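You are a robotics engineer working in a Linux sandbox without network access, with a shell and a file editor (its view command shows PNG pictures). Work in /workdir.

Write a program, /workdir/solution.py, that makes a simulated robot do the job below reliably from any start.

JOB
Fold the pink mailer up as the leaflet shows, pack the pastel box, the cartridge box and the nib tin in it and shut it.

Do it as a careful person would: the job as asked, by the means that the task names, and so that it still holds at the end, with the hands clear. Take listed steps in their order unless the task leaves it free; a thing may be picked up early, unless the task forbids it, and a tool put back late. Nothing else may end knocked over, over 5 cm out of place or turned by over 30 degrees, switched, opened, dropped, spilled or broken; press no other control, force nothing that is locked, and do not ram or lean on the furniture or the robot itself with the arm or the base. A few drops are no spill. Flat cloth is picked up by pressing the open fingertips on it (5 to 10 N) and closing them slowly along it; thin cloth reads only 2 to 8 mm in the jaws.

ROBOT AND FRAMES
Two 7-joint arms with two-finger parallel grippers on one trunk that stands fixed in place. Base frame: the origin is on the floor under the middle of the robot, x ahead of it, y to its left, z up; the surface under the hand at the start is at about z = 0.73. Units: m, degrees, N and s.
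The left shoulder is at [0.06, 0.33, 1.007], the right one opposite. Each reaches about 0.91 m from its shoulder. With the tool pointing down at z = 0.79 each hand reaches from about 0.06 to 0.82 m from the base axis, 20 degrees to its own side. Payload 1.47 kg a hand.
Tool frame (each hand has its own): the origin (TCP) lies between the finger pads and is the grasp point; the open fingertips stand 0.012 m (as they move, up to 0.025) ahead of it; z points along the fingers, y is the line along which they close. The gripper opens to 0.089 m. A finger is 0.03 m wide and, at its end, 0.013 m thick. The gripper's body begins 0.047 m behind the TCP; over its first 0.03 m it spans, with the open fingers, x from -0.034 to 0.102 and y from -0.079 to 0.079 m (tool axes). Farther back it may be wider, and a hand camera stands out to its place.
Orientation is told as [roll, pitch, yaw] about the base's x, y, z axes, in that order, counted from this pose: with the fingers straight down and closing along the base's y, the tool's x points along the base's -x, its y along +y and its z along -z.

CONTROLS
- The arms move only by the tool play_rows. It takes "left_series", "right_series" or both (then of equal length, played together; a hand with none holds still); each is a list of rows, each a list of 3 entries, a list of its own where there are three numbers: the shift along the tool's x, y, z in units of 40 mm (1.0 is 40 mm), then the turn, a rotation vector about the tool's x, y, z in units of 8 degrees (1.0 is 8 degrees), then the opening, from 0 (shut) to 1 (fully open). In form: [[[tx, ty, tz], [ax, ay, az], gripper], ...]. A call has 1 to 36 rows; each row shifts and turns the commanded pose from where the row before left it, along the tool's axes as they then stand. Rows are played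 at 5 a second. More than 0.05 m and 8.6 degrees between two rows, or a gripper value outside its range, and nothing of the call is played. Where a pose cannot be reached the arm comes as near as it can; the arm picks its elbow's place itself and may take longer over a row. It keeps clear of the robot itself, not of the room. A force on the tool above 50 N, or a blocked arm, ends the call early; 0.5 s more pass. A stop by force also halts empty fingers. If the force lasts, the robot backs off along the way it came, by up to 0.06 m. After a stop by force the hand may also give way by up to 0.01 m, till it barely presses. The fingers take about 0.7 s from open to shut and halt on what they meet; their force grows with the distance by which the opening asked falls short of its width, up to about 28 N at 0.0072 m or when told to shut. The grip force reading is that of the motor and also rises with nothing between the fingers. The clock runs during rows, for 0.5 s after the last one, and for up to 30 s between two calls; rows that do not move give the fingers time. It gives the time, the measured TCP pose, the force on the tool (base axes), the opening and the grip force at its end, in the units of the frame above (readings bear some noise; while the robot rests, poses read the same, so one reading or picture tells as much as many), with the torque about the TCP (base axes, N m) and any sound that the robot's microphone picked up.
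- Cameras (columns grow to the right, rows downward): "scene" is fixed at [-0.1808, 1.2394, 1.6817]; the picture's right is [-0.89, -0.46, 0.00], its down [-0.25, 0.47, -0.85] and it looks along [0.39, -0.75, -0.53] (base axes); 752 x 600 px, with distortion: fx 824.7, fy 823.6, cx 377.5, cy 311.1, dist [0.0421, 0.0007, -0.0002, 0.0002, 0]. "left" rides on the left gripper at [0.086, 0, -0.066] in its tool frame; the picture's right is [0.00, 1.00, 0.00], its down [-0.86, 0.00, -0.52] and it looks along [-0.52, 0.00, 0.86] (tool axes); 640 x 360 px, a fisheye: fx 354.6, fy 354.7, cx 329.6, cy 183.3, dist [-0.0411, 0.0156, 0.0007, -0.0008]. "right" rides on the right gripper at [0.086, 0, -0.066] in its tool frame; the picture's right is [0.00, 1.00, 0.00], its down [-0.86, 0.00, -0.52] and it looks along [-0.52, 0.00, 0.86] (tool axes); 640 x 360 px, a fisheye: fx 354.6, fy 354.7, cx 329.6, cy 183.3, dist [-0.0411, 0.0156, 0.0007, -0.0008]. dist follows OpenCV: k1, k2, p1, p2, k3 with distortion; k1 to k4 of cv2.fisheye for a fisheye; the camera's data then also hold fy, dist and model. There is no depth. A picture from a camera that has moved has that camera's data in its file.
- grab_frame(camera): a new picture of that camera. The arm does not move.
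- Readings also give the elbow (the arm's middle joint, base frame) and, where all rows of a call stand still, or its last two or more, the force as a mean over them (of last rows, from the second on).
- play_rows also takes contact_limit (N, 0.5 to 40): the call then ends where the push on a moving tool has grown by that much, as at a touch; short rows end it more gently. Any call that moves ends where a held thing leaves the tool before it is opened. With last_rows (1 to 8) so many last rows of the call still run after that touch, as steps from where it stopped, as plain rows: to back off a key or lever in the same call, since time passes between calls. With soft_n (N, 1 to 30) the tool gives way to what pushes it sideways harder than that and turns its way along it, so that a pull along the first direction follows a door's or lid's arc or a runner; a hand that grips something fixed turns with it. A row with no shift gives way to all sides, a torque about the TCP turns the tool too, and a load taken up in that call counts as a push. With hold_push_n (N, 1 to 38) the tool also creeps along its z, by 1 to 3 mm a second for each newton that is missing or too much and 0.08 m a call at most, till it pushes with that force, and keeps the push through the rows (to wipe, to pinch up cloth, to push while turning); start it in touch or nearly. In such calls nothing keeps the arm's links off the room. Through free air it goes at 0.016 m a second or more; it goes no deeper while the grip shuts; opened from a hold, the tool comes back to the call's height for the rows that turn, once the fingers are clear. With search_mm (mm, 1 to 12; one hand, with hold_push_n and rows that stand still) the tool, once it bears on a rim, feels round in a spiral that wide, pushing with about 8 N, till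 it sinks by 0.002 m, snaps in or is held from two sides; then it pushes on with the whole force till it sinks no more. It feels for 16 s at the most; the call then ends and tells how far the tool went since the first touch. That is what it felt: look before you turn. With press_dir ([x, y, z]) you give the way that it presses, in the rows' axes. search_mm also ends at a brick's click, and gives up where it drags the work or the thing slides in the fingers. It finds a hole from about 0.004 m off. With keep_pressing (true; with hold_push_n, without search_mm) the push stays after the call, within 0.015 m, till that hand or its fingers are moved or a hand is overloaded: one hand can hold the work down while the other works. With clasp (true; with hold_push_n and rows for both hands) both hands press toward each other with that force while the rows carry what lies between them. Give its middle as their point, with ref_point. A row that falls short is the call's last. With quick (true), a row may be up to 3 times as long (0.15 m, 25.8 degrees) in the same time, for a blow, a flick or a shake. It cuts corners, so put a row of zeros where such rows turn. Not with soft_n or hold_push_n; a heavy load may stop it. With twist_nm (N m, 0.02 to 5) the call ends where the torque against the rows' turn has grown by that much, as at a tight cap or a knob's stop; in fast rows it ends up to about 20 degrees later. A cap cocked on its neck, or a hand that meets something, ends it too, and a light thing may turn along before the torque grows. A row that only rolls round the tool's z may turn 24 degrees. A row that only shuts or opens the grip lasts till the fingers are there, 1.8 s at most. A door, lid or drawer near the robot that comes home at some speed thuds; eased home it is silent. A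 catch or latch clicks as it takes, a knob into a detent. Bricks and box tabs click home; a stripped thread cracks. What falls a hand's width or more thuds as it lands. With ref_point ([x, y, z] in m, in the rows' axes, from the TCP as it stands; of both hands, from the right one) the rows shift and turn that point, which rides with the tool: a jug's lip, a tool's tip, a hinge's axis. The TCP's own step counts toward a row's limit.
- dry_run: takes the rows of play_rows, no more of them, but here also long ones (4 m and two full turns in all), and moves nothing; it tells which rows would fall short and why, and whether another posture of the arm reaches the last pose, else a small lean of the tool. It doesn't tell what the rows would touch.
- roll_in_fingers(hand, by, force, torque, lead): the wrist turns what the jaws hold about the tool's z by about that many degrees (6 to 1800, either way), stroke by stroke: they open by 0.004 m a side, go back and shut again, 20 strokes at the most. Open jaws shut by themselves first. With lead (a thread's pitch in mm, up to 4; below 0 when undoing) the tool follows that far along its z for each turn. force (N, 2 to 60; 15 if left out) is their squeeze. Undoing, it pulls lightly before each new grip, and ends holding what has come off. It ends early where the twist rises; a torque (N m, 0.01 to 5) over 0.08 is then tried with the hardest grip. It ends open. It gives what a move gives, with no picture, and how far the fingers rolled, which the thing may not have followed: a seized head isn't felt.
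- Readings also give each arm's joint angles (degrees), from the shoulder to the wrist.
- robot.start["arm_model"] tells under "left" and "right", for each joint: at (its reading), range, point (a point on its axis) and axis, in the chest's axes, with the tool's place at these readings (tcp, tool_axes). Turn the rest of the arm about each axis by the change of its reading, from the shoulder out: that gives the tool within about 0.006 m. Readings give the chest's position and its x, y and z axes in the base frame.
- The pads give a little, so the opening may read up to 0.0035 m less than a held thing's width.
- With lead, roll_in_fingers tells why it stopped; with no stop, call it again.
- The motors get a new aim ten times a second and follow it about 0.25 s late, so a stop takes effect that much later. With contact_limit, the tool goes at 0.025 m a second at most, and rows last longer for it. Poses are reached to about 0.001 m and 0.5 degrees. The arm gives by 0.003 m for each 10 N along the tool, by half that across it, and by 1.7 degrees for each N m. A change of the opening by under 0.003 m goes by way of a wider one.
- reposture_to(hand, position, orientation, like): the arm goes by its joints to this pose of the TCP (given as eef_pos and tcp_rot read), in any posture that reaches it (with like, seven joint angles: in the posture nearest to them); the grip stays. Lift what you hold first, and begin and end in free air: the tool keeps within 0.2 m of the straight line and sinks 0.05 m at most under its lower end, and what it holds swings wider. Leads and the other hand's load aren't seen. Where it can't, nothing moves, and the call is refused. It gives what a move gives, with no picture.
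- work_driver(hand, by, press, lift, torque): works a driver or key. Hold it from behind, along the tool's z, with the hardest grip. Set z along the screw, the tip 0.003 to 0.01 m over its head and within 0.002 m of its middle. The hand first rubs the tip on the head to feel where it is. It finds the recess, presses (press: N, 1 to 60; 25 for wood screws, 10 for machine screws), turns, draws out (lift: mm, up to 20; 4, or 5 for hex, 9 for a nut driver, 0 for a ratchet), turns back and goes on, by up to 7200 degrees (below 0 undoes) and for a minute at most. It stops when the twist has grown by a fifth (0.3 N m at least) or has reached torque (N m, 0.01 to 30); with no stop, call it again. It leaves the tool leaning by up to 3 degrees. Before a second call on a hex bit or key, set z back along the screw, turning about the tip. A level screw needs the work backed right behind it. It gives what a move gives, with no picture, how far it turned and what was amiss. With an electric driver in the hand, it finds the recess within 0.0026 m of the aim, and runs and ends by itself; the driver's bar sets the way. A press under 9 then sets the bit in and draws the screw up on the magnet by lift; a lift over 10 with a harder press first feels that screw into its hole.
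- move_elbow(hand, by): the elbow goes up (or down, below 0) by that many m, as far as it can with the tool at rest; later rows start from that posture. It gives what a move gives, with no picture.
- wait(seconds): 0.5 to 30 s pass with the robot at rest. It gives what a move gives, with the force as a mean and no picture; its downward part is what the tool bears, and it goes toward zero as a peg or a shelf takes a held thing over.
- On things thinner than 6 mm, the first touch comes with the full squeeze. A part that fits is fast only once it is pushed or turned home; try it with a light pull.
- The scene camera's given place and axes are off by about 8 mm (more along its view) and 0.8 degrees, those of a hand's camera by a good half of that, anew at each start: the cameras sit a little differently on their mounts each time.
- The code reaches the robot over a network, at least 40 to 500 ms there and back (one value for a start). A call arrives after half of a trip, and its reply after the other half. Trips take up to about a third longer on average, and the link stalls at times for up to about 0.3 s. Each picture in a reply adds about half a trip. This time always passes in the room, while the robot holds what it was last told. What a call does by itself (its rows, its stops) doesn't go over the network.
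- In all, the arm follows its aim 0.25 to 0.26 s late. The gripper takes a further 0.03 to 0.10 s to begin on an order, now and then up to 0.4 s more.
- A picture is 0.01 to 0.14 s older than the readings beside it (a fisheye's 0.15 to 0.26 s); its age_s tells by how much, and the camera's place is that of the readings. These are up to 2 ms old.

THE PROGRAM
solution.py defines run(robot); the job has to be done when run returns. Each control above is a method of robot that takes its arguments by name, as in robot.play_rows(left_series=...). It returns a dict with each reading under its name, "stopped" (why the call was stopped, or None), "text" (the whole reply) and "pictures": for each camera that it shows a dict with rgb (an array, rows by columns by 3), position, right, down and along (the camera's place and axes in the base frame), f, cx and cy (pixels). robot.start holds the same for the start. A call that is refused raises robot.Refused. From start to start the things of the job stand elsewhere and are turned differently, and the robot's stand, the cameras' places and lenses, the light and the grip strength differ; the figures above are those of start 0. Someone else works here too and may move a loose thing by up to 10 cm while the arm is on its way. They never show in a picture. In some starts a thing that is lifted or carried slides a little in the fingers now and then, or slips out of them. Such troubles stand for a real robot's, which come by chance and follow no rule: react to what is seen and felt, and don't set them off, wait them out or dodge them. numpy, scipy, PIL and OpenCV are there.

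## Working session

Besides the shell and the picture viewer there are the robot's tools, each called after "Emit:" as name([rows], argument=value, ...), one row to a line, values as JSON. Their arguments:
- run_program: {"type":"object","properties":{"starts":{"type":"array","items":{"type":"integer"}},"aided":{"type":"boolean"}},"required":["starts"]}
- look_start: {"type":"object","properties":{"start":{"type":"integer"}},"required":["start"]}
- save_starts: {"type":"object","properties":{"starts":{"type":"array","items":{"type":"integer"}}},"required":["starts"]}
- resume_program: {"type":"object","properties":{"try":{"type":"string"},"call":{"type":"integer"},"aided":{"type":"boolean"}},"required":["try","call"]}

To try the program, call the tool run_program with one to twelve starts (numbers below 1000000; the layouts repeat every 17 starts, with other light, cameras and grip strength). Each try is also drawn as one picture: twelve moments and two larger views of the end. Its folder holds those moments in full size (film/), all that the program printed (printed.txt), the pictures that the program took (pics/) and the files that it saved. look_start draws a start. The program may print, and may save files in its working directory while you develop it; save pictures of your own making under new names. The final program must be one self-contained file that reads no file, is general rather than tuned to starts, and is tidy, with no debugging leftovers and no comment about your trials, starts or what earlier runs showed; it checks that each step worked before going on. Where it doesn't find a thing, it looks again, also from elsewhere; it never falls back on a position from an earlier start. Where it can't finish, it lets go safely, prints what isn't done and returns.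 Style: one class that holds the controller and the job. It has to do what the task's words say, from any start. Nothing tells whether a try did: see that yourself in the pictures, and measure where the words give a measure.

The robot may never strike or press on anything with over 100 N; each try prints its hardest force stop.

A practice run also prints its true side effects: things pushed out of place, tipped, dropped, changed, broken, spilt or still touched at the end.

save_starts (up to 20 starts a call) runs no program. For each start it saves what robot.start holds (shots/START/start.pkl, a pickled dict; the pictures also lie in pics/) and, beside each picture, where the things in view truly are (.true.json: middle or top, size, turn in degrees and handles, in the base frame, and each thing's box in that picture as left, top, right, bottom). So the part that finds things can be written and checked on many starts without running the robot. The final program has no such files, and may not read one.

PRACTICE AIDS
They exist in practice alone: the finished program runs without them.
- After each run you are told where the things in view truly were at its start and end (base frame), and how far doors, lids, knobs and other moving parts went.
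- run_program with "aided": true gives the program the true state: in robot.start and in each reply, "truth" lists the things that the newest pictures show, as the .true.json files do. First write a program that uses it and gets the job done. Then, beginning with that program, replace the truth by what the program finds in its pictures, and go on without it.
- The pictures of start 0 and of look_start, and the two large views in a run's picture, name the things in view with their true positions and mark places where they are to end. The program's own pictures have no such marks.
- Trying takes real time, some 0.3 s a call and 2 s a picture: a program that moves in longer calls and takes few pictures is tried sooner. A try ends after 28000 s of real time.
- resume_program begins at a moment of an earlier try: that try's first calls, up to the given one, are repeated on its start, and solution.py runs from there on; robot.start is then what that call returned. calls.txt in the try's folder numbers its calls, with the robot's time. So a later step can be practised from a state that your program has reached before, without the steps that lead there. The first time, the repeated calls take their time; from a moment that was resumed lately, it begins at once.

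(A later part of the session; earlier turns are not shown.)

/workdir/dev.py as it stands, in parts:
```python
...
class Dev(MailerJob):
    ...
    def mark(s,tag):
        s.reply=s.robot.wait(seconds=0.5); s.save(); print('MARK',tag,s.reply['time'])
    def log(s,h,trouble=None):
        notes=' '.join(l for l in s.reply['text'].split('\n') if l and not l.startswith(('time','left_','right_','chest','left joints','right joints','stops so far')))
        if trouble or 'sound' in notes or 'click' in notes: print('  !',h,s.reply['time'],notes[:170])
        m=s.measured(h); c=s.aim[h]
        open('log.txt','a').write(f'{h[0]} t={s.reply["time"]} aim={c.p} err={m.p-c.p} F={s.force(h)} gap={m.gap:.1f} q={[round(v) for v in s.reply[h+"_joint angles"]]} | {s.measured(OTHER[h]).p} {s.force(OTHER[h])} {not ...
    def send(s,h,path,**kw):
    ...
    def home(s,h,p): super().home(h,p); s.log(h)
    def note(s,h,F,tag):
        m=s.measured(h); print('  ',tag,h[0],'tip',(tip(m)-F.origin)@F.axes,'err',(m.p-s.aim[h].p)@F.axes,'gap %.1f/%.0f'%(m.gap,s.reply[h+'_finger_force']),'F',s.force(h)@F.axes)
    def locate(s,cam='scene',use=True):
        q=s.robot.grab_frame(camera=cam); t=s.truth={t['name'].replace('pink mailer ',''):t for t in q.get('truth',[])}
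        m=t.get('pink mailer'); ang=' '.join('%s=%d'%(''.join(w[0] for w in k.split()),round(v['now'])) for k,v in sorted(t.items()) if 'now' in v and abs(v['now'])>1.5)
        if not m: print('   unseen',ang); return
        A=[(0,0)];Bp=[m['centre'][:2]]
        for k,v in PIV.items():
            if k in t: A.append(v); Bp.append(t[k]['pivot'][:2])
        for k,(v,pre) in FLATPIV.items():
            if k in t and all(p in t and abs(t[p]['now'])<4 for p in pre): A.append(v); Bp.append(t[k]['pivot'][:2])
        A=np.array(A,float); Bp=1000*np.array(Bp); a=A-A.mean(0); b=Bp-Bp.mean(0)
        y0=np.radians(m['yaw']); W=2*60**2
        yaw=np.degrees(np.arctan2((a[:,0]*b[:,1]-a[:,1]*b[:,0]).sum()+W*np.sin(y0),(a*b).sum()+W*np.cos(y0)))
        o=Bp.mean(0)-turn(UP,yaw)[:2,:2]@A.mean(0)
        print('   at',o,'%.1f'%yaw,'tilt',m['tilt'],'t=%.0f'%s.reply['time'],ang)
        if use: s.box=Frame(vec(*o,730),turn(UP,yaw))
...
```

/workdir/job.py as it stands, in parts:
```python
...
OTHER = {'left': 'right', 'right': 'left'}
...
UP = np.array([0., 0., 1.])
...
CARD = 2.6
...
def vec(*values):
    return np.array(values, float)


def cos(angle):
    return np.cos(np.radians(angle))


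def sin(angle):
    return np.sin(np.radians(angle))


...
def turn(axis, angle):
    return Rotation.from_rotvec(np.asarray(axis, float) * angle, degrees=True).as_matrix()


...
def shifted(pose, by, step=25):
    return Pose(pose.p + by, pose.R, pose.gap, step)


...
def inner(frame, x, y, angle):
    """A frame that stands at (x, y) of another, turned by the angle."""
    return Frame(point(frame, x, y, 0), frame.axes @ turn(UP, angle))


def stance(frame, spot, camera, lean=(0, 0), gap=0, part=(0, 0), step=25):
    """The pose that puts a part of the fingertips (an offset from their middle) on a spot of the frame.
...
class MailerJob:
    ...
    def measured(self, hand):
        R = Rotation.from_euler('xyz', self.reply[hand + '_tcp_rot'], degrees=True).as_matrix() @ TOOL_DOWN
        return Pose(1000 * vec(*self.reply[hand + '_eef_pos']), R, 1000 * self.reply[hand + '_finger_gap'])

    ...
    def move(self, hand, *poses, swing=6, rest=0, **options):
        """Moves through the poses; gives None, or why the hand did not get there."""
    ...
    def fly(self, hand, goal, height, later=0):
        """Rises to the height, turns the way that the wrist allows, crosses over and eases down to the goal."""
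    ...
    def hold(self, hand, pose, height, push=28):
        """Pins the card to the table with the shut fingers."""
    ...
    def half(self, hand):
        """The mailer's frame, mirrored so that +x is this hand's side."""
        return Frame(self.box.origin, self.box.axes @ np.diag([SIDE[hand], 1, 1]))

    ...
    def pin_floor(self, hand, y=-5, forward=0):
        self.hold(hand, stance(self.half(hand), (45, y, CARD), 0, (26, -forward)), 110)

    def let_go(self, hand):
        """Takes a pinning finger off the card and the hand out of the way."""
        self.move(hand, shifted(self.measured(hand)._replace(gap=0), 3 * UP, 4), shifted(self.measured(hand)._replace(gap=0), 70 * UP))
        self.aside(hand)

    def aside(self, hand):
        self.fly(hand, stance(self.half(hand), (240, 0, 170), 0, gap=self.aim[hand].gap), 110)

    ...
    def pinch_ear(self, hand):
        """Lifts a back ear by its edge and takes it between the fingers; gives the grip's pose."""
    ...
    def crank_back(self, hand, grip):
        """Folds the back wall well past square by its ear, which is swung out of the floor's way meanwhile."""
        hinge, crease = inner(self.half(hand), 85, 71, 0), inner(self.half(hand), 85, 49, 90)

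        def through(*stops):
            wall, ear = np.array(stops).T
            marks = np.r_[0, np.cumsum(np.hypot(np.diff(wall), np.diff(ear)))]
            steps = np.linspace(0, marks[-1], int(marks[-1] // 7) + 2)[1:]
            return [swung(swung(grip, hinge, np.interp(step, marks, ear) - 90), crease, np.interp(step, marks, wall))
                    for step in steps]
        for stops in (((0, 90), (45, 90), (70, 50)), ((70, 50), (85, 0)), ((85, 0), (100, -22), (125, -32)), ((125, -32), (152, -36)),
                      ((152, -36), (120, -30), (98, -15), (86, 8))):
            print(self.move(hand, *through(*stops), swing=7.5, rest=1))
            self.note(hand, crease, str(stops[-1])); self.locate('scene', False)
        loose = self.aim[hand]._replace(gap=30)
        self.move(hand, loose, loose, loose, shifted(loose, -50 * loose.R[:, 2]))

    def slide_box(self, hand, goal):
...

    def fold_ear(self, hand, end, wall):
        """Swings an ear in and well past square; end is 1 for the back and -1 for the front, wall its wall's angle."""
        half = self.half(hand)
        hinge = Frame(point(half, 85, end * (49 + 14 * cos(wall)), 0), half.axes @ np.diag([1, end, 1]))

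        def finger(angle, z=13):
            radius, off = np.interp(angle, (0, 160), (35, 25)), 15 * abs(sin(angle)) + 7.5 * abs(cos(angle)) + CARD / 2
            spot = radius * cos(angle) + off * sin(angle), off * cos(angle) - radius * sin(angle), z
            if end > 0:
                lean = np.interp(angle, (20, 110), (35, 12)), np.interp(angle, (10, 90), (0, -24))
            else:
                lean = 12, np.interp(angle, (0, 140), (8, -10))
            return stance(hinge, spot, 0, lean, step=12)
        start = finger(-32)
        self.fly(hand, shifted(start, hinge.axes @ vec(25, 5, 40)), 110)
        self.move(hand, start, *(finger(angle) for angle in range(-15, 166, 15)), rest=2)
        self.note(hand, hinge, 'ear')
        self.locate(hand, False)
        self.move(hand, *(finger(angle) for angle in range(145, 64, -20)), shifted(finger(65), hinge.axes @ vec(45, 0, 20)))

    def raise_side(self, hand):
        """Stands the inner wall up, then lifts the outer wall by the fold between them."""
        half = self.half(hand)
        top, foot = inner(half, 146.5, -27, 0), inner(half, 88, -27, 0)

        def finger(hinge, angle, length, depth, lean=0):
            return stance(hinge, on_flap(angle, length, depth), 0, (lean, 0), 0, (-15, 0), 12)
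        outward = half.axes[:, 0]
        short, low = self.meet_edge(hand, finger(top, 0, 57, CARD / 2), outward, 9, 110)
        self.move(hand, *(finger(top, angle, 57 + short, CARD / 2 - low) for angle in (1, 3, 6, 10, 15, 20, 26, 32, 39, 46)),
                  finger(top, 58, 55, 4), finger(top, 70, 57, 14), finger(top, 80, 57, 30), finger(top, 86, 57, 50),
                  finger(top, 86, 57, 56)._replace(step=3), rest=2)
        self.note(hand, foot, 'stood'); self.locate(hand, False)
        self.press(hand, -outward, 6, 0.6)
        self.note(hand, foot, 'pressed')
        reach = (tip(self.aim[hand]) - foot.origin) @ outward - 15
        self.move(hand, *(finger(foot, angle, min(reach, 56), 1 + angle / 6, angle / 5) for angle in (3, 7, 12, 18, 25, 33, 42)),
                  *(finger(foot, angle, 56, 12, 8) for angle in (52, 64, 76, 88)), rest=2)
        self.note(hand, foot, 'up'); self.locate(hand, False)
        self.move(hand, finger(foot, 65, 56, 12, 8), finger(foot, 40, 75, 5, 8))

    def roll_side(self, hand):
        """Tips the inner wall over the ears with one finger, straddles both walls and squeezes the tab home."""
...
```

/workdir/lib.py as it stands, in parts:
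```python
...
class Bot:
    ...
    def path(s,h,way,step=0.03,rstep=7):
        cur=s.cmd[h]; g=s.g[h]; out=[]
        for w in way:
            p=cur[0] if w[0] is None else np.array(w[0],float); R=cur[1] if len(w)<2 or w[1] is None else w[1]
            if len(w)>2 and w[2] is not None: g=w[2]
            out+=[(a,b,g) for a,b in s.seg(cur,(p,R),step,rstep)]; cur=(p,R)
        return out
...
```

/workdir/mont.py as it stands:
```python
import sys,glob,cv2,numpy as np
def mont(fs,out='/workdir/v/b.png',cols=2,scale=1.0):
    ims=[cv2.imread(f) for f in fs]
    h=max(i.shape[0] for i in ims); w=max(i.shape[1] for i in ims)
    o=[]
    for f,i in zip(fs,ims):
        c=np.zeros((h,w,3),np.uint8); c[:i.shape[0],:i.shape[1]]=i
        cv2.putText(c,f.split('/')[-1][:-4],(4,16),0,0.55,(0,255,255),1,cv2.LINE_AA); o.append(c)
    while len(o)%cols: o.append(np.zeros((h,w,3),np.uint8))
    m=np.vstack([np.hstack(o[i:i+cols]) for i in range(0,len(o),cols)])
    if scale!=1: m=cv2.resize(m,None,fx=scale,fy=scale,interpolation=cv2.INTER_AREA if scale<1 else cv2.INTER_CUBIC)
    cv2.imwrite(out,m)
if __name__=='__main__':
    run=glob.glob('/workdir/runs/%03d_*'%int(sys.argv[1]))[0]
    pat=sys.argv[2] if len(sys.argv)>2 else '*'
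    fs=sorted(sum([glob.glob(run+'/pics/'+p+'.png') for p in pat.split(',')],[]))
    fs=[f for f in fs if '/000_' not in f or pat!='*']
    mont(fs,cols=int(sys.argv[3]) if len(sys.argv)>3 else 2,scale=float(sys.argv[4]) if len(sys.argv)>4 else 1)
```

View /workdir/v/b.png

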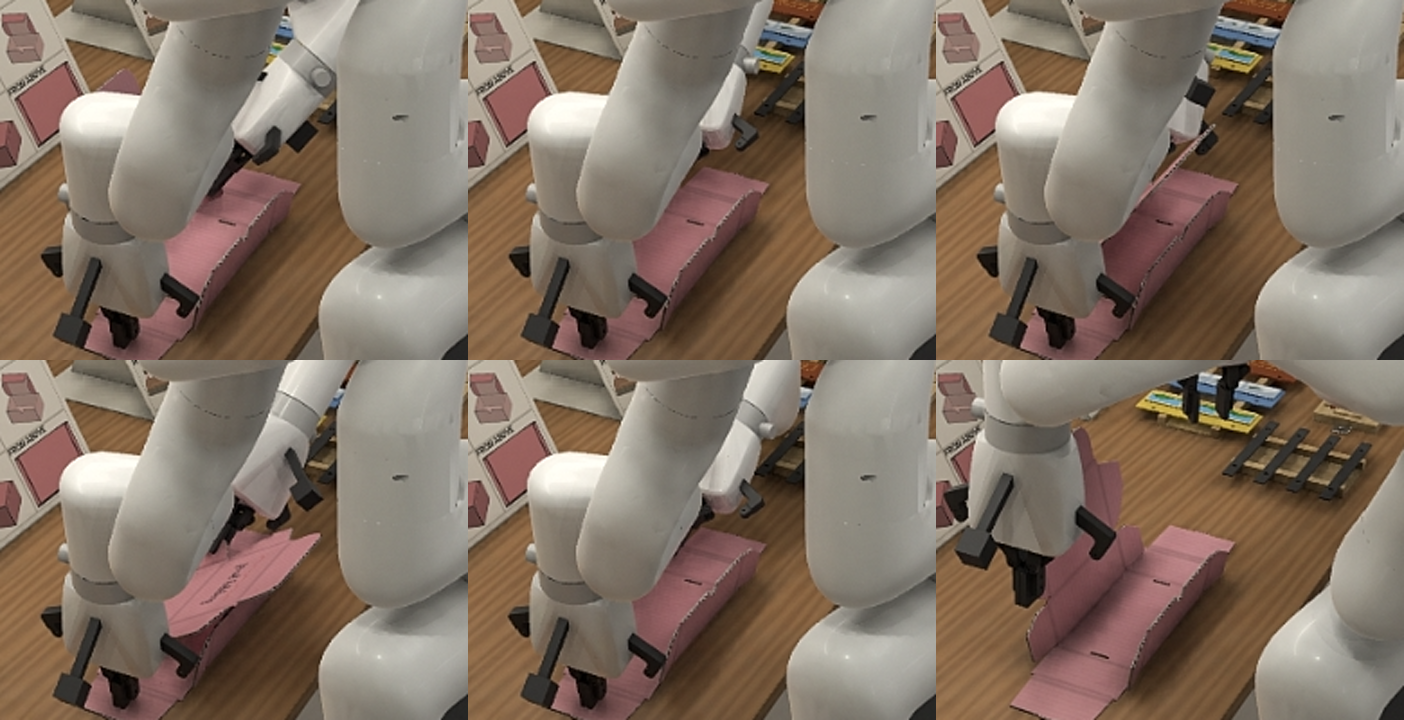

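```bash
cd /workdir && grep '^r' runs/055_start0/log.txt | tail -12 | cut -c1-150; grep -n "wait" runs/055_start0/calls.txt; python - <<'E'
s=open('dev.py').read()
s=s.replace("""        print('   at',o,""","""        for k in ('lid','right lid wing','left lid wing','tuck flap'):
            if k in t and 'back wall' not in t:
                v=(1000*vec(*t[k]['centre'])-vec(*o,731.3))@turn(UP,yaw); ang+=' (bw~%.0f)'%np.degrees(np.arctan2(v[2],v[1]-49)); break
        print('   at',o,""")
open('dev.py','w').write(s)
E
```

```text
r t=163.9 aim=[ 457.3 -138.   751.1] err=[1.4 0.4 2.6] F=[-0.2 -0.1  2.6] gap=56.0 q=[-8, 21, 31, 135, -17, 26, 36] | [413.4  30.1 760.8] [-1.7  0.5 2
r t=166.2 aim=[ 457.3 -127.   751.1] err=[ 0.7 -1.7  2.3] F=[ 0.7 -5.5  3.6] gap=57.5 q=[-6, 21, 31, 134, -18, 27, 38] | [413.4  30.1 760.8] [-2.2  0.
r t=167.6 aim=[ 457.3 -126.2  751.3] err=[ 0.7 -2.2  2. ] F=[-0.  -6.6  4.1] gap=57.6 q=[-6, 22, 30, 134, -18, 27, 39] | [413.4  30.1 760.8] [-2.   0.
r t=172.3 aim=[468.7 -87.7 770.6] err=[-0.2  0.9  1.9] F=[ 0.3 -1.2  0.1] gap=56.0 q=[-4, 42, 33, 99, -6, 70, 30] | [413.5  30.2 760.8] [-2.3  0.5 26.
r t=174.8 aim=[ 469.7 -111.5  771.2] err=[0.5 0.8 2.7] F=[ 0.5 -2.5  2.1] gap=3.1 q=[-5, 41, 33, 99, -9, 73, 31] | [413.6  30.3 760.8] [-2.6  1.6 26.4
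r t=193.3 aim=[ 420.  -136.9  773. ] err=[-0.1 -0.4  2.2] F=[-0.6 -4.2  3.7] gap=3.2 q=[-62, 44, 68, 144, -177, 10, 134] | [385.8 152.1 759.2] [-4.5  
r t=196.5 aim=[ 440.8 -149.7  764.6] err=[-0.4 -2.1  1.2] F=[ 1.2 -6.   2.9] gap=3.2 q=[-51, 74, 55, 105, -174, -40, 72] | [385.9 152.2 759.2] [-4.5  
r t=199.7 aim=[ 435.4 -142.8  771.8] err=[-0.6 -2.6  1.4] F=[ 2.6 -4.1  0.5] gap=3.1 q=[-38, 56, 44, 108, -163, -40, 22] | [385.9 152.2 759.2] [-4.8  
r t=202.0 aim=[ 418.1 -141.2  769. ] err=[ 0.1 -2.3  2. ] F=[ 3.4 -4.2  4.7] gap=5.2 q=[-56, 53, 56, 131, -158, -13, -7] | [385.9 152.3 759.2] [-3.8  
r t=206.3 aim=[ 434.7 -149.6  765.1] err=[ 0.6 -0.2  1.4] F=[ 0.5 -1.1 -1.6] gap=2.7 q=[-41, 56, 31, 122, -123, -39, 26] | [386.2 152.8 759.1] [-3.6  
r t=209.2 aim=[ 430.6 -192.5  790.5] err=[-0.9 -0.1  1.6] F=[-0.4  0.1 -0.3] gap=30.0 q=[-44, 51, 29, 122, -128, -45, 30] | [386.3 152.8 759.1] [-3.8 
r t=212.6 aim=[ 400.2 -241.1  910.7] err=[0. 0. 0.] F=[-0.2  0.2  0. ] gap=30.0 q=[74, 74, -107, 124, -112, -94, 175] | [386.3 152.8 759.2] [-2.2  1.3
33:33 90.3 s wait
58:58 148.4 s wait
93:93 219.0 s wait
```

```bash
cd /workdir && python - <<'E'
s=open('job.py').read()
s=s.replace("""        for stops in (((0, 90), (45, 90), (70, 50)), ((70, 50), (85, 0)), ((85, 0), (100, -22), (125, -32)), ((125, -32), (152, -36)),
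                      ((152, -36), (120, -30), (98, -15), (86, 8))):
""","""        for stops in (((0, 90), (45, 90), (70, 50), (85, 0), (100, -22), (125, -32), (150, -36)), ((150, -36), (164, -38)),
                      ((164, -38), (125, -30), (106, -12))):
""")
s=s.replace("""        self.move(hand, loose, loose, loose, shifted(loose, -50 * loose.R[:, 2]))
""","""        clear = shifted(loose, -50 * loose.R[:, 2])
        self.move(hand, loose, loose, loose, clear, shifted(clear, self.half(hand).axes @ vec(70, 0, 190), 45))
        self.home(hand, stance(self.half(hand), (250, 0, 230), 0, gap=30))
""")
open('job.py','w').write(s)
s=open('dev.py').read()
s=s.replace("""| {s.measured(OTHER[h]).p}""","""el={1000*vec(*s.reply[h+"_elbow"])} | {s.measured(OTHER[h]).p}""")
open('dev.py','w').write(s)
E
cat > solution.py <<'E'
import sys; sys.path.insert(0,'/workdir')
from dev import *
def run(robot):
    s=Dev(robot); h='right'; s.locate()
    s.pin_floor('left',25,-5); s.locate()
    g=s.pinch_ear(h)
    if s.measured(h).gap<1.5: return
    s.let_go('left'); s.hold('left',stance(s.half('left'),(172,0,CARD),0,(12,0)),110)
    s.crank_back(h,g); s.let_go('left'); s.locate()
    s.mark('walls')
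    s.pin_floor('left'); s.locate()
    s.fold_ear(h,1,86); s.locate(h,False)
    s.fold_ear(h,-1,84); s.aside(h); s.locate(h)
    s.let_go('left'); s.locate()
    s.mark('right ears')
E
```

```text
(no output)
```

Emit:
resume_program(try="055_start0", call=58, aided=true)

```text
start 0: the program ran to its end; ended at 260 s after 49 calls; force stops 0; side effects: none; picture: runs/056_start0/film.png
truly, at the start (base frame, m): pink mailer middle [0.336, -0.126, 0.731], turned -103.0 degrees; pastel box middle [0.499, 0.161, 0.739], turned -111.0 degrees; pink mailer inside top [0.34, -0.126, 0.733], turned -103.0 degrees; cartridge box middle [0.599, 0.105, 0.738], turned -114.0 degrees; nib tin middle [0.302, 0.188, 0.738], turned -58.0 degrees; pink mailer tuck flap middle [0.553, -0.175, 0.731], turned to -0.0 degrees (shut 90.0, open 0.0); pink mailer lid middle [0.484, -0.159, 0.731], turned to -0.0 degrees (shut 90.0, open 0.0); pink mailer right lid wing middle [0.463, -0.254, 0.731], turned to 0.0 degrees (shut 90.0, open 0.0); pink mailer left lid wing middle [0.506, -0.065, 0.731], turned to 0.0 degrees (shut 90.0, open 0.0); pink mailer back wall middle [0.411, -0.143, 0.731], turned to -0.0 degrees (shut 90.0, open 0.0); mailer leaflet middle [0.752, -0.064, 0.863], turned -92.0 degrees; pink mailer right back ear middle [0.386, -0.246, 0.731], turned to 0.0 degrees (shut 90.0, open 0.0); pink mailer left back ear middle [0.433, -0.039, 0.731], turned to 0.0 degrees (shut 90.0, open 0.0); teal art marker cap middle [0.42, 0.289, 0.74], turned 82.0 degrees; yellow art marker cap middle [0.328, 0.286, 0.74], turned 102.0 degrees; pink mailer right outer wall middle [0.31, -0.239, 0.731], turned to -0.0 degrees (shut 90.0, open 0.0)
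truly, at the end (base frame, m): pink mailer middle [0.388, -0.024, 0.731], turned -90.0 degrees; pastel box middle [0.521, 0.301, 0.739], turned -90.0 degrees; pink mailer inside top [0.392, -0.024, 0.733], turned -90.0 degrees; cartridge box middle [0.59, 0.299, 0.738], turned -90.0 degrees; nib tin middle [0.56, 0.201, 0.738], turned -90.0 degrees; pink mailer right lid wing middle [0.477, -0.121, 0.826], turned to 0.3 degrees (shut 90.0, open 0.0); pink mailer left lid wing middle [0.477, 0.073, 0.826], turned to 0.2 degrees (shut 90.0, open 0.0); teal art marker cap middle [0.42, 0.289, 0.74], turned 82.0 degrees; pink mailer left inner wall middle [0.388, 0.153, 0.732], turned to 0.3 degrees (shut 90.0, open 0.0); pink mailer right inner wall middle [0.388, -0.201, 0.732], turned to 0.1 degrees (shut 90.0, open 0.0); yellow art marker cap middle [0.328, 0.286, 0.74], turned 102.0 degrees; pink mailer left wall top middle [0.388, 0.123, 0.732], turned to -0.3 degrees (shut 90.0, open 0.0); pink mailer right wall top middle [0.388, -0.171, 0.732], turned to 0.2 degrees (shut 90.0, open 0.0); pink mailer right back ear middle [0.429, -0.117, 0.763], turned to 67.2 degrees (shut 90.0, open 0.0); pink mailer left front ear middle [0.328, 0.081, 0.755], turned to -8.5 degrees (shut 90.0, open 0.0); pink mailer left back ear middle [0.45, 0.082, 0.754], turned to -9.0 degrees (shut 90.0, open 0.0)
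truly, parts that move: pink mailer tuck flap turns from 90 (shut) to 0 (open) degrees: -0 at the start, -0 to 0.1 on the way, 0.1 at the end; pink mailer lid turns from 90 (shut) to 0 (open) degrees: -0 at the start, -0.2 to 0.2 on the way, 0.2 at the end; pink mailer right lid wing turns from 90 (shut) to 0 (open) degrees: 0 at the start, 0 to 0.3 on the way, 0.3 at the end; pink mailer left lid wing turns from 90 (shut) to 0 (open) degrees: 0 at the start, 0 to 0.2 on the way, 0.2 at the end; pink mailer back wall turns from 90 (shut) to 0 (open) degrees: -0 at the start, -0 to 81.5 on the way, 67 at the end; pink mailer right back ear turns from 90 (shut) to 0 (open) degrees: 0 at the start, -36.9 to 159.3 on the way, 67.2 at the end; pink mailer left back ear turns from 90 (shut) to 0 (open) degrees: 0 at the start, -23.9 to 0.2 on the way, -9 at the end; pink mailer right outer wall turns from 90 (shut) to 0 (open) degrees: -0 at the start, -0 to 2.2 on the way, 0.5 at the end
restored 0.6
   at [386.6 -26.4] -89.8 tilt 0 t=148 lfe=-9 rfe=-9
   at [387.  -26.6] -89.9 tilt 0 t=157 fw=82 lfe=-9
   preload r tip [ -2.6   1.  -20.1] err [1.5 1.2 2.4] gap 57.2/3 F [5.8 0.9 2.8]
   grip r tip [-0.9  1.5 22.6] err [-1.   1.6  2.7] gap 3.0/25 F [ 2.5  1.4 -0. ]
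None
   (150, -36) r tip [-11.6 -14.3  24.7] err [2.  0.6 3.2] gap 4.7/26 F [1.4 0.8 4.3]
   at [387.  -24.2] -90.0 tilt 1 t=195 lbe=-16 lfe=-8 liw=2 low=-4 rbe=-37 rfe=-8 (bw~145)
None
   (164, -38) r tip [-15.9 -14.6  23. ] err [ 2.2 -0.2  5.2] gap 11.1/28 F [ 2.8 -2.6  9.6]
   at [385.  -24.4] -90.8 tilt 0 t=197 lbe=-24 lfe=-8 rbe=-33 rfe=-8 (bw~147)
None
   (106, -12) r tip [ -0.8 -16.8  24. ] err [1.5 1.4 0.8] gap 2.9/25 F [-0.8  1.2 -0.6]
   at [388. -24.] -90.0 tilt 2 t=201 lbe=-9 lfe=-8 liw=4 low=-9 lwt=3 rbe=-13 rfe=-8 row=2 (bw~105)
   at [387.7 -24.3] -89.8 tilt 0 t=213 lbe=-9 lfe=-8 (bw~82)
MARK walls 215.3
   at [388.  -24.8] -90.0 tilt 0 t=224 bw=81 fw=82 lbe=-9 lfe=-8 rbe=2 rfe=-8
   ear r tip [-20.7 -17.1  14. ] err [0.3 1.4 1. ] gap 0.2/22 F [ 0.1 -0.4  0.1]
   at [388.  -24.8] -90.0 tilt 0 t=234 bw=72 fw=82 lbe=-9 lfe=-8 rbe=159 rfe=-8
   at [388.  -24.8] -90.0 tilt 0 t=237 bw=71 fw=82 lbe=-9 lfe=-8 rbe=86
   ear r tip [-20.  -19.1  12.9] err [ 1.  -0.6 -0.1] gap 0.2/22 F [-0.  -1.  -0.3]
   at [388.1 -24.8] -89.8 tilt 0 t=246 bw=71 fw=72 lbe=-9 lfe=-8 rbe=86 rfe=162
   at [388.  -24.8] -90.0 tilt 0 t=252 bw=67 fw=72 lbe=-9 lfe=-8 rbe=67 rfe=87
   at [388. -24.] -90.0 tilt 0 t=258 lbe=-9 lfe=-8 rbe=67 (bw~67)
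MARK right ears 259.4
```

```bash
cd /workdir && grep '^r' runs/056_start0/log.txt | tail -14 | cut -c1-160; python mont.py 56 '*right*' 2 1
```

```text
r t=170.8 aim=[469.4 -87.7 770.6] err=[0.1 0.8 2.4] F=[ 0.  -0.9  0.9] gap=56.1 q=[-4, 42, 34, 99, -6, 71, 30] el=[ 288.1 -317.1 1192.7] | [413.9  29.5 760.5] [
r t=173.3 aim=[ 470.3 -111.5  771.2] err=[1.6 1.  2.7] F=[ 1.4 -2.5 -0. ] gap=3.0 q=[-4, 41, 32, 99, -8, 73, 31] el=[ 287.8 -320.7 1198.3] | [414.   29.7 760.5]
r t=194.8 aim=[ 418.2 -143.8  768.7] err=[2.  0.6 3.2] F=[1.4 0.8 4.3] gap=4.7 q=[-55, 52, 54, 130, -155, -15, -9] el=[ 239.3 -506.9 1163.8] | [387.4 149.7 759.
r t=197.0 aim=[ 410.  -143.   764.3] err=[ 2.2 -0.2  5.2] F=[ 2.8 -2.6  9.6] gap=11.1 q=[-67, 60, 60, 140, -154, -1, -28] el=[ 203.2 -556.7 1132.5] | [387.3 149
r t=200.6 aim=[ 434.7 -150.5  766.5] err=[1.5 1.4 0.8] F=[-0.8  1.2 -0.6] gap=2.9 q=[-33, 55, 26, 114, -131, -46, 11] el=[ 300.5 -453.6 1135.9] | [387.6 149.6 7
r t=205.1 aim=[ 436.6 -262.9  983. ] err=[ 2.5 -2.8  1. ] F=[0.4 0.3 0.1] gap=29.8 q=[-41, 28, 24, 108, -136, -77, 30] el=[ 207.8 -430.2 1245.7] | [387.6 149.6 
r t=209.0 aim=[ 387.3 -276.6  984.8] err=[ 0.3  0.1 -0.2] F=[-0.2 -0.3 -1.2] gap=29.8 q=[7, -28, 2, 140, 1, 67, 99] el=[ -27.9 -338.6 1288.8] | [387.6 149.6 759
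r t=228.6 aim=[ 474.8 -170.2  803. ] err=[ 1.6 -1.1  0.5] F=[-0.2  0.3  0.3] gap=0.2 q=[1, 12, 8, 136, 56, 41, 52] el=[ 173.3 -322.  1279.2] | [382.3  31.8 760.
r t=233.8 aim=[409.6 -93.8 764.8] err=[ 1.4 -0.3  1. ] F=[-0.4 -0.1  0.1] gap=0.2 q=[53, 18, -16, 132, 176, -5, -47] el=[ 152.9 -228.1 1269.3] | [382.4  31.7 76
r t=237.2 aim=[ 410.8 -193.9  784.4] err=[ 0.6 -1.2 -0.5] F=[-0.1  0.1 -0.5] gap=0.2 q=[17, 1, 6, 154, 92, 14, 24] el=[ 114.  -306.1 1298. ] | [382.5  31.7 760.
r t=241.0 aim=[ 297.4 -161.3  806.7] err=[ 0.6 -0.1  0.4] F=[-0.1 -0.2 -0.1] gap=0.2 q=[21, -23, 20, 173, 39, 18, 95] el=[ -10.5 -340.  1295.6] | [382.5  31.7 7
r t=246.1 aim=[360.2 -93.9 766.5] err=[ 0.6 -1.  -0.1] F=[ 1.   0.  -0.3] gap=0.2 q=[24, 9, 9, 145, 28, 31, 98] el=[ 151.  -285.2 1287.4] | [382.6  31.7 760.6] 
r t=249.2 aim=[ 358.1 -189.3  786.9] err=[0.5 0.2 0.6] F=[ 0.3  0.9 -0.7] gap=0.2 q=[18, -6, 5, 160, 30, 24, 86] el=[  79.3 -317.5 1305.4] | [382.6  31.7 760.6]
r t=251.7 aim=[ 388.  -264.8  924.4] err=[ 2.8 -0.3  2.1] F=[ 0.1 -0.4  0.2] gap=0.2 q=[7, -23, 4, 146, 2, 57, 99] el=[  -6.  -333.6 1294.6] | [382.6  31.7 760.
```

View /workdir/v/b.png

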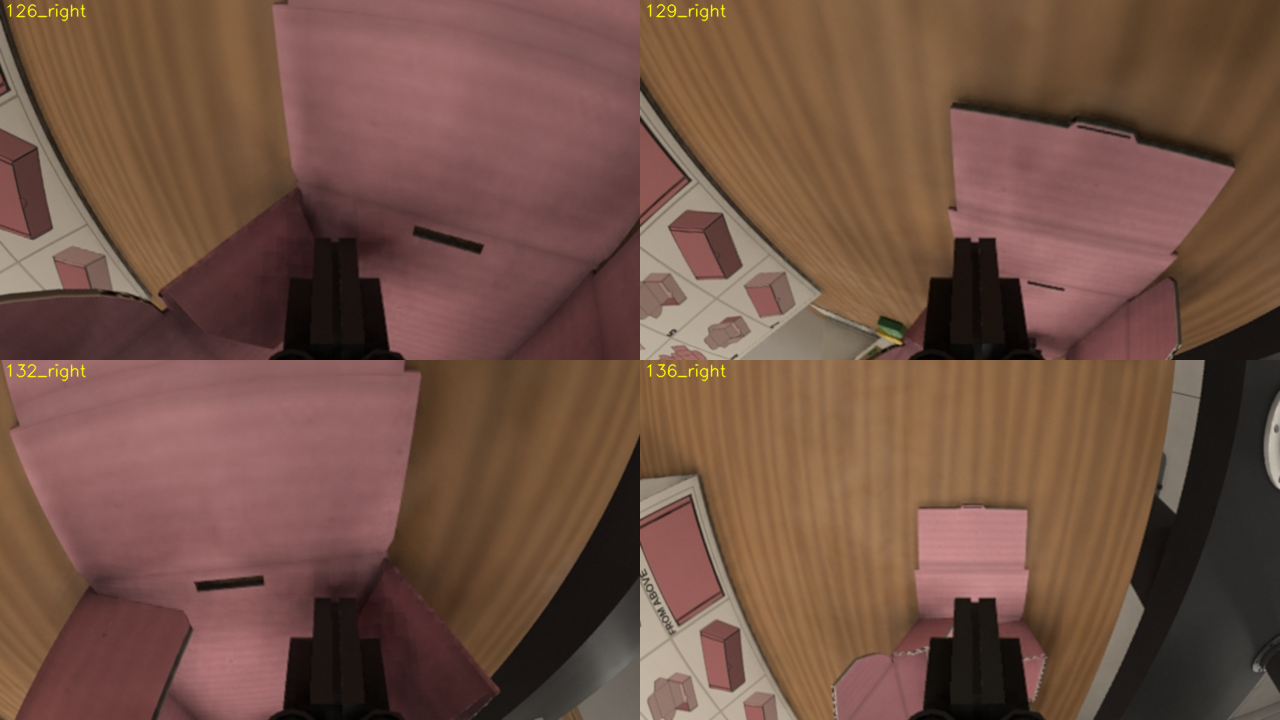

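```bash
cd /workdir && python - <<'E'
s=open('job.py').read()
s=s.replace("""        for stops in (((0, 90), (45, 90), (70, 50), (85, 0), (100, -22), (125, -32), (150, -36)), ((150, -36), (164, -38)),
                      ((164, -38), (125, -30), (106, -12))):
            print(self.move(hand, *through(*stops), swing=7.5, rest=1))
            self.note(hand, crease, str(stops[-1])); self.locate('scene', False)
""","""        self.move(hand, *through((0, 90), (45, 90), (70, 50), (85, 0), (100, -22), (125, -32), (157, -37)), swing=7.5, rest=1)
        self.note(hand, crease, 'deep')
        self.move(hand, *through((157, -37), (125, -30), (106, -12)), swing=7.5)
""")
a=s.index('    def fold_ear(self'); b=s.index('    def raise_side(')
s=s[:a]+'''    def fold_back_ear(self, hand):
        """Swings a back ear in till it nearly lies on its wall."""
        hinge = inner(self.half(hand), 85, 51, 0)

        def finger(angle, z=13):
            radius, off = np.interp(angle, (0, 160), (35, 25)), 15 * abs(sin(angle)) + 7.5 * abs(cos(angle)) + CARD / 2
            spot = radius * cos(angle) + off * sin(angle), off * cos(angle) - radius * sin(angle), z
            return stance(hinge, spot, 0, (np.interp(angle, (20, 110), (35, 12)), np.interp(angle, (10, 90), (0, -24))), step=14)
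        start = finger(-32)
        self.fly(hand, shifted(start, hinge.axes @ vec(25, 5, 40)), 110)
        self.move(hand, start, *(finger(angle) for angle in range(-12, 169, 15)), rest=2)
        self.note(hand, hinge, 'ear')
        self.move(hand, *(finger(angle) for angle in range(145, 64, -20)), shifted(finger(65), hinge.axes @ vec(45, 0, 20)))

    def fold_front_ear(self, hand):
        """Swings a front ear in with one finger, while the other backs its wall."""
        half = self.half(hand)

        def jaws(x, inside, outside, z=22):
            return stance(half, (85 + x, -49 - (inside + outside) / 2, z), 0, gap=outside - inside, step=14)
        self.fly(hand, jaws(33, 47, 97, 50), 100)
        self.move(hand, *(jaws(*stop) for stop in ((33, 47, 97), (33, 5, 55), (31, -12, 38), (22, -24, 26), (5, -27, 23),
                                                   (-10, -24, 10), (-20, -17, 3), (-24, -10, 1))), rest=3)
        self.note(hand, half, 'ear'); self.locate(hand, False)
        self.move(hand, *(jaws(*stop) for stop in ((-20, -19, 1), (-8, -26, 1), (8, -28, 2), (25, -28, 6), (50, -28, 10))))

    def square_back(self, hand):
        """Pushes the back wall upright again, by the wing above it."""
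        def finger(x, y):
            return stance(self.half(hand), (x, y, 92), 0, (40, 12), step=18)
        self.fly(hand, finger(175, 117), 110)
        self.move(hand, finger(103, 117), finger(103, 70), finger(103, 52)._replace(step=9), rest=2)
        self.note(hand, self.half(hand), 'square'); self.locate(hand, False)
        self.move(hand, finger(103, 85), finger(185, 85))

'''+s[b:]
open('job.py','w').write(s)
E
grep wait runs/056_start0/calls.txt
cat > solution.py <<'E'
import sys; sys.path.insert(0,'/workdir')
from dev import *
def run(robot):
    s=Dev(robot); h='right'; s.locate()
    s.pin_floor('left'); s.locate()
    s.fold_back_ear(h)
    s.fold_front_ear(h)
    s.square_back(h); s.aside(h); s.locate(h)
    s.mark('right ears')
    s.raise_side(h); s.locate(h,False)
    s.roll_side(h); s.aside(h); s.locate(h)
    s.let_go('left'); s.locate()
E
```

```text
33 90.3 s wait
58 147.6 s wait
87 215.3 s wait
107 259.4 s wait
```

Emit:
resume_program(try="056_start0", call=87, aided=true)

```text
start 0: the program ran to its end; ended at 318 s after 47 calls; force stops 0; side effects: none; picture: runs/057_start0/film.png
truly, at the start (base frame, m): pink mailer middle [0.336, -0.126, 0.731], turned -103.0 degrees; pastel box middle [0.499, 0.161, 0.739], turned -111.0 degrees; pink mailer inside top [0.34, -0.126, 0.733], turned -103.0 degrees; cartridge box middle [0.599, 0.105, 0.738], turned -114.0 degrees; nib tin middle [0.302, 0.188, 0.738], turned -58.0 degrees; pink mailer tuck flap middle [0.553, -0.175, 0.731], turned to -0.0 degrees (shut 90.0, open 0.0); pink mailer lid middle [0.484, -0.159, 0.731], turned to -0.0 degrees (shut 90.0, open 0.0); pink mailer right lid wing middle [0.463, -0.254, 0.731], turned to 0.0 degrees (shut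 90.0, open 0.0); pink mailer left lid wing middle [0.506, -0.065, 0.731], turned to 0.0 degrees (shut 90.0, open 0.0); pink mailer back wall middle [0.411, -0.143, 0.731], turned to -0.0 degrees (shut 90.0, open 0.0); mailer leaflet middle [0.752, -0.064, 0.863], turned -92.0 degrees; pink mailer right back ear middle [0.386, -0.246, 0.731], turned to 0.0 degrees (shut 90.0, open 0.0); pink mailer left back ear middle [0.433, -0.039, 0.731], turned to 0.0 degrees (shut 90.0, open 0.0); teal art marker cap middle [0.42, 0.289, 0.74], turned 82.0 degrees; yellow art marker cap middle [0.328, 0.286, 0.74], turned 102.0 degrees; pink mailer right outer wall middle [0.31, -0.239, 0.731], turned to -0.0 degrees (shut 90.0, open 0.0)
truly, at the end (base frame, m): pink mailer middle [0.388, -0.022, 0.731], turned -90.0 degrees; pastel box middle [0.521, 0.301, 0.739], turned -90.0 degrees; pink mailer inside top [0.392, -0.022, 0.733], turned -90.0 degrees; cartridge box middle [0.59, 0.299, 0.738], turned -90.0 degrees; nib tin middle [0.56, 0.201, 0.738], turned -90.0 degrees; pink mailer right inner wall middle [0.387, -0.154, 0.783], turned to 12.9 degrees (shut 90.0, open 0.0); pink mailer left lid wing middle [0.473, 0.074, 0.828], turned to -1.0 degrees (shut 90.0, open 0.0); pink mailer right lid wing middle [0.471, -0.12, 0.828], turned to 1.1 degrees (shut 90.0, open 0.0); pink mailer right wall top middle [0.387, -0.162, 0.755], turned to 73.2 degrees (shut 90.0, open 0.0); teal art marker cap middle [0.42, 0.289, 0.74], turned 82.0 degrees; pink mailer left inner wall middle [0.389, 0.154, 0.732], turned to 0.1 degrees (shut 90.0, open 0.0); yellow art marker cap middle [0.328, 0.286, 0.74], turned 102.0 degrees; pink mailer left wall top middle [0.389, 0.124,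 0.732], turned to -0.2 degrees (shut 90.0, open 0.0); pink mailer left front ear middle [0.328, 0.084, 0.755], turned to -8.5 degrees (shut 90.0, open 0.0); pink mailer right outer wall middle [0.387, -0.137, 0.741], turned to 20.7 degrees (shut 90.0, open 0.0); pink mailer left back ear middle [0.45, 0.083, 0.755], turned to -9.0 degrees (shut 90.0, open 0.0)
truly, parts that move: pink mailer tuck flap turns from 90 (shut) to 0 (open) degrees: -0 at the start, -0 to 0.1 on the way, 0.1 at the end; pink mailer lid turns from 90 (shut) to 0 (open) degrees: -0 at the start, -0 to 0.3 on the way, 0.3 at the end; pink mailer right lid wing turns from 90 (shut) to 0 (open) degrees: 0 at the start, 0 to 12.7 on the way, 1.1 at the end; pink mailer left lid wing turns from 90 (shut) to 0 (open) degrees: 0 at the start, -10.4 to 0.3 on the way, -1 at the end; pink mailer back wall turns from 90 (shut) to 0 (open) degrees: -0 at the start, -0 to 91.1 on the way, 69.9 at the end; pink mailer right back ear turns from 90 (shut) to 0 (open) degrees: 0 at the start, -36.8 to 162.3 on the way, 85.6 at the end; pink mailer left back ear turns from 90 (shut) to 0 (open) degrees: 0 at the start, -23.9 to 0.3 on the way, -9 at the end; pink mailer right outer wall turns from 90 (shut) to 0 (open) degrees: -0 at the start, -0 to 74.5 on the way, 20.7 at the end
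restored 0.9
   at [387.  -24.7] -90.0 tilt 0 t=215 lbe=-9 lfe=-8 (bw~81)
   at [387.8 -25. ] -89.7 tilt 0 t=224 bw=81 fw=82 lbe=-9 lfe=-8 rfe=-8
   ear r tip [-21.8 -16.9  12.5] err [ 0.3 -0.2 -0.5] gap 0.0/23 F [-0.4 -0.6  0. ]
   ear r tip [ 59.5 -44.4  22.2] err [-1.7  0.1  0.3] gap 11.6/1 F [ 2.3 -1.7  0.1]
   at [388.  -24.8] -89.5 tilt 0 t=244 bw=71 fw=90 lbe=-9 lfe=-8 rbe=86 rfe=168
   square r tip [104.3  53.6  92.7] err [1.2 1.6 0.8] gap 0.1/21 F [ 2.6  2.8 -1.3]
   at [387.8 -25. ] -89.8 tilt 0 t=253 bw=91 fw=82 lbe=-9 lfe=-8 llw=-10 rbe=86 rlw=13
   at [387.8 -25. ] -89.7 tilt 0 t=259 bw=82 fw=82 lbe=-9 lfe=-8 rbe=86 rfe=91
MARK right ears 260.6
   preload r tip [ -0.7   0.6 -23.1] err [1.6 1.  0.5] gap 0.1/22 F [10.4 -0.3  4.1]
   stood r tip [78.7  1.1  3.4] err [0.  1.1 1.3] gap 0.1/22 F [ 1.2 -0.2  1.3]
   at [388.  -24.5] -89.9 tilt 0 t=279 bw=82 fw=82 lbe=-9 lfe=-8 rbe=86 rfe=91 riw=69 rwt=20
   pressed r tip [77.7  0.7  3.9] err [1.7 0.7 1.8] gap 0.1/22 F [5.3 1.3 1.1]
   up r tip [18.   0.8 54. ] err [ 0.1  0.8 10.9] gap 0.1/22 F [  8.8 -10.5  26. ]
   at [388.  -21.4] -90.5 tilt 0 t=285 bw=81 fw=82 lbe=-9 lfe=-8 rbe=112 rfe=110 riw=-3 row=74 rwt=102
   at [388.  -21.6] -90.5 tilt 0 t=287 bw=82 fw=82 lbe=-9 lfe=-8 rbe=79 rfe=91 riw=6 row=36 rwt=57
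   over r tip [72.8 -3.2 68.1] err [-1.1  0.8  0.1] gap 50.2/0 F [0.3 0.2 0.5]
   at [388.2 -22. ] -90.2 tilt 0 t=296 bw=80 fw=82 lbe=-9 lfe=-8 rbe=80 rfe=91 riw=20 row=37 rwt=80
   down r tip [74.5 -2.2 18.5] err [-0.5  1.8  0.1] gap 52.6/1 F [0.1 0.1 1.1]
   at [388.2 -22. ] -90.2 tilt 0 t=299 bw=71 fw=73 lbe=-9 lfe=-8 rbe=102 rfe=102 riw=37 row=13 rwt=124
   squeezed r tip [82.5 -2.9 16.4] err [-1.9  1.1  1.7] gap 3.4/25 F [-3.   0.4  0.1]
   at [388.2 -20.5] -90.4 tilt 0 t=304 bw=71 fw=72 lbe=-9 lfe=-8 rbe=90 rfe=90 riw=44 rwt=127
   at [388.1 -22.2] -90.4 tilt 0 t=312 bw=70 fw=71 lbe=-9 lfe=-8 rbe=86 rfe=91
   at [388.  -22.5] -90.0 tilt 0 t=317 lbe=-9 lfe=-8 riw=13 row=21 rwt=73 (bw~71)
```

```bash
cd /workdir && python mont.py 57 '*right*' 3 0.72; grep '^r' runs/057_start0/log.txt | tail -16 | cut -c1-120;grep wait runs/057_start0/calls.txt
```

```text
r t=266.1 aim=[ 361.6 -251.7  752.1] err=[ 0.8 -0.1  2.1] F=[-0.6 -1.8  7.7] gap=0.1 q=[-4, 0, 19, 161, 0, 19, 104] el=[
r t=268.4 aim=[ 361.5 -240.7  752.1] err=[ 1.  -2.4  2.4] F=[ 0.3 -9.6  6.3] gap=0.1 q=[-3, 0, 19, 160, -1, 19, 107] el=
r t=269.9 aim=[ 361.5 -241.   752.8] err=[ 1.  -2.1  1.6] F=[-1.1 -8.   6.3] gap=0.1 q=[-3, 0, 19, 160, -1, 19, 107] el=
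r t=271.3 aim=[ 361.5 -240.5  753.4] err=[ 1.1 -2.5  1.1] F=[-1.3 -8.7  4.6] gap=0.1 q=[-3, 0, 19, 160, -1, 19, 107] el=
r t=272.8 aim=[ 361.5 -240.3  753.7] err=[ 1.  -2.6  0.8] F=[ -0.2 -10.5   4.2] gap=0.1 q=[-3, 0, 19, 160, -1, 19, 107] 
r t=274.2 aim=[ 361.5 -241.2  754. ] err=[ 1.  -1.6  0.5] F=[ -0.3 -10.4   4.1] gap=0.1 q=[-3, 0, 19, 160, -1, 19, 107] 
r t=279.1 aim=[ 361.6 -191.9  756.5] err=[ 1.1 -0.   1.3] F=[-0.2 -1.2  1.3] gap=0.1 q=[0, 2, 24, 157, -2, 21, 116] el=[
r t=281.4 aim=[ 361.6 -189.   756.5] err=[ 0.7 -1.7  1.8] F=[ 1.3 -5.3  1.1] gap=0.1 q=[0, 2, 24, 157, -3, 21, 117] el=[
r t=284.9 aim=[ 361.3 -134.6  797.3] err=[ 0.8 -0.1 10.9] F=[-10.5  -8.8  26. ] gap=0.1 q=[4, -6, 28, 154, 21, 28, 103] 
r t=287.3 aim=[ 361.6 -189.7  795.6] err=[-1.1  1.5  1.8] F=[-0.1  0.5  0.1] gap=0.1 q=[1, -8, 23, 159, 23, 27, 93] el=[
r t=292.6 aim=[ 384.7 -215.   838.7] err=[1.  0.5 0.5] F=[-0.4  0.  -0.1] gap=50.2 q=[36, -12, -17, 152, -5, 39, -157] e
r t=296.1 aim=[384.2 -99.  820.7] err=[0.8 1.1 0.1] F=[ 0.2 -0.3  0.5] gap=50.2 q=[44, 1, -8, 142, 0, 36, -145] el=[ 109
r t=299.1 aim=[ 384.2 -100.   770.7] err=[1.8 0.5 0.1] F=[ 0.1 -0.1  1.1] gap=52.6 q=[43, 9, -8, 144, 3, 27, -147] el=[ 
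r t=303.8 aim=[ 384.2 -109.5  769.4] err=[1.1 1.9 1.7] F=[0.4 3.  0.1] gap=3.4 q=[42, 8, -8, 145, 3, 26, -148] el=[ 134.
r t=307.3 aim=[ 384.2 -109.5  844.9] err=[0.9 1.5 0.6] F=[ 0.2 -0.6 -0.2] gap=28.7 q=[42, -3, -8, 143, -1, 40, -145] el=
r t=311.6 aim=[ 388.9 -265.   924.9] err=[-0.6  1.3  0.5] F=[-0.3  0.   0.3] gap=28.7 q=[0, -24, 11, 147, 5, 57, 97] el=
33 90.3 s wait
58 147.6 s wait
87 214.7 s wait
107 260.6 s wait
```

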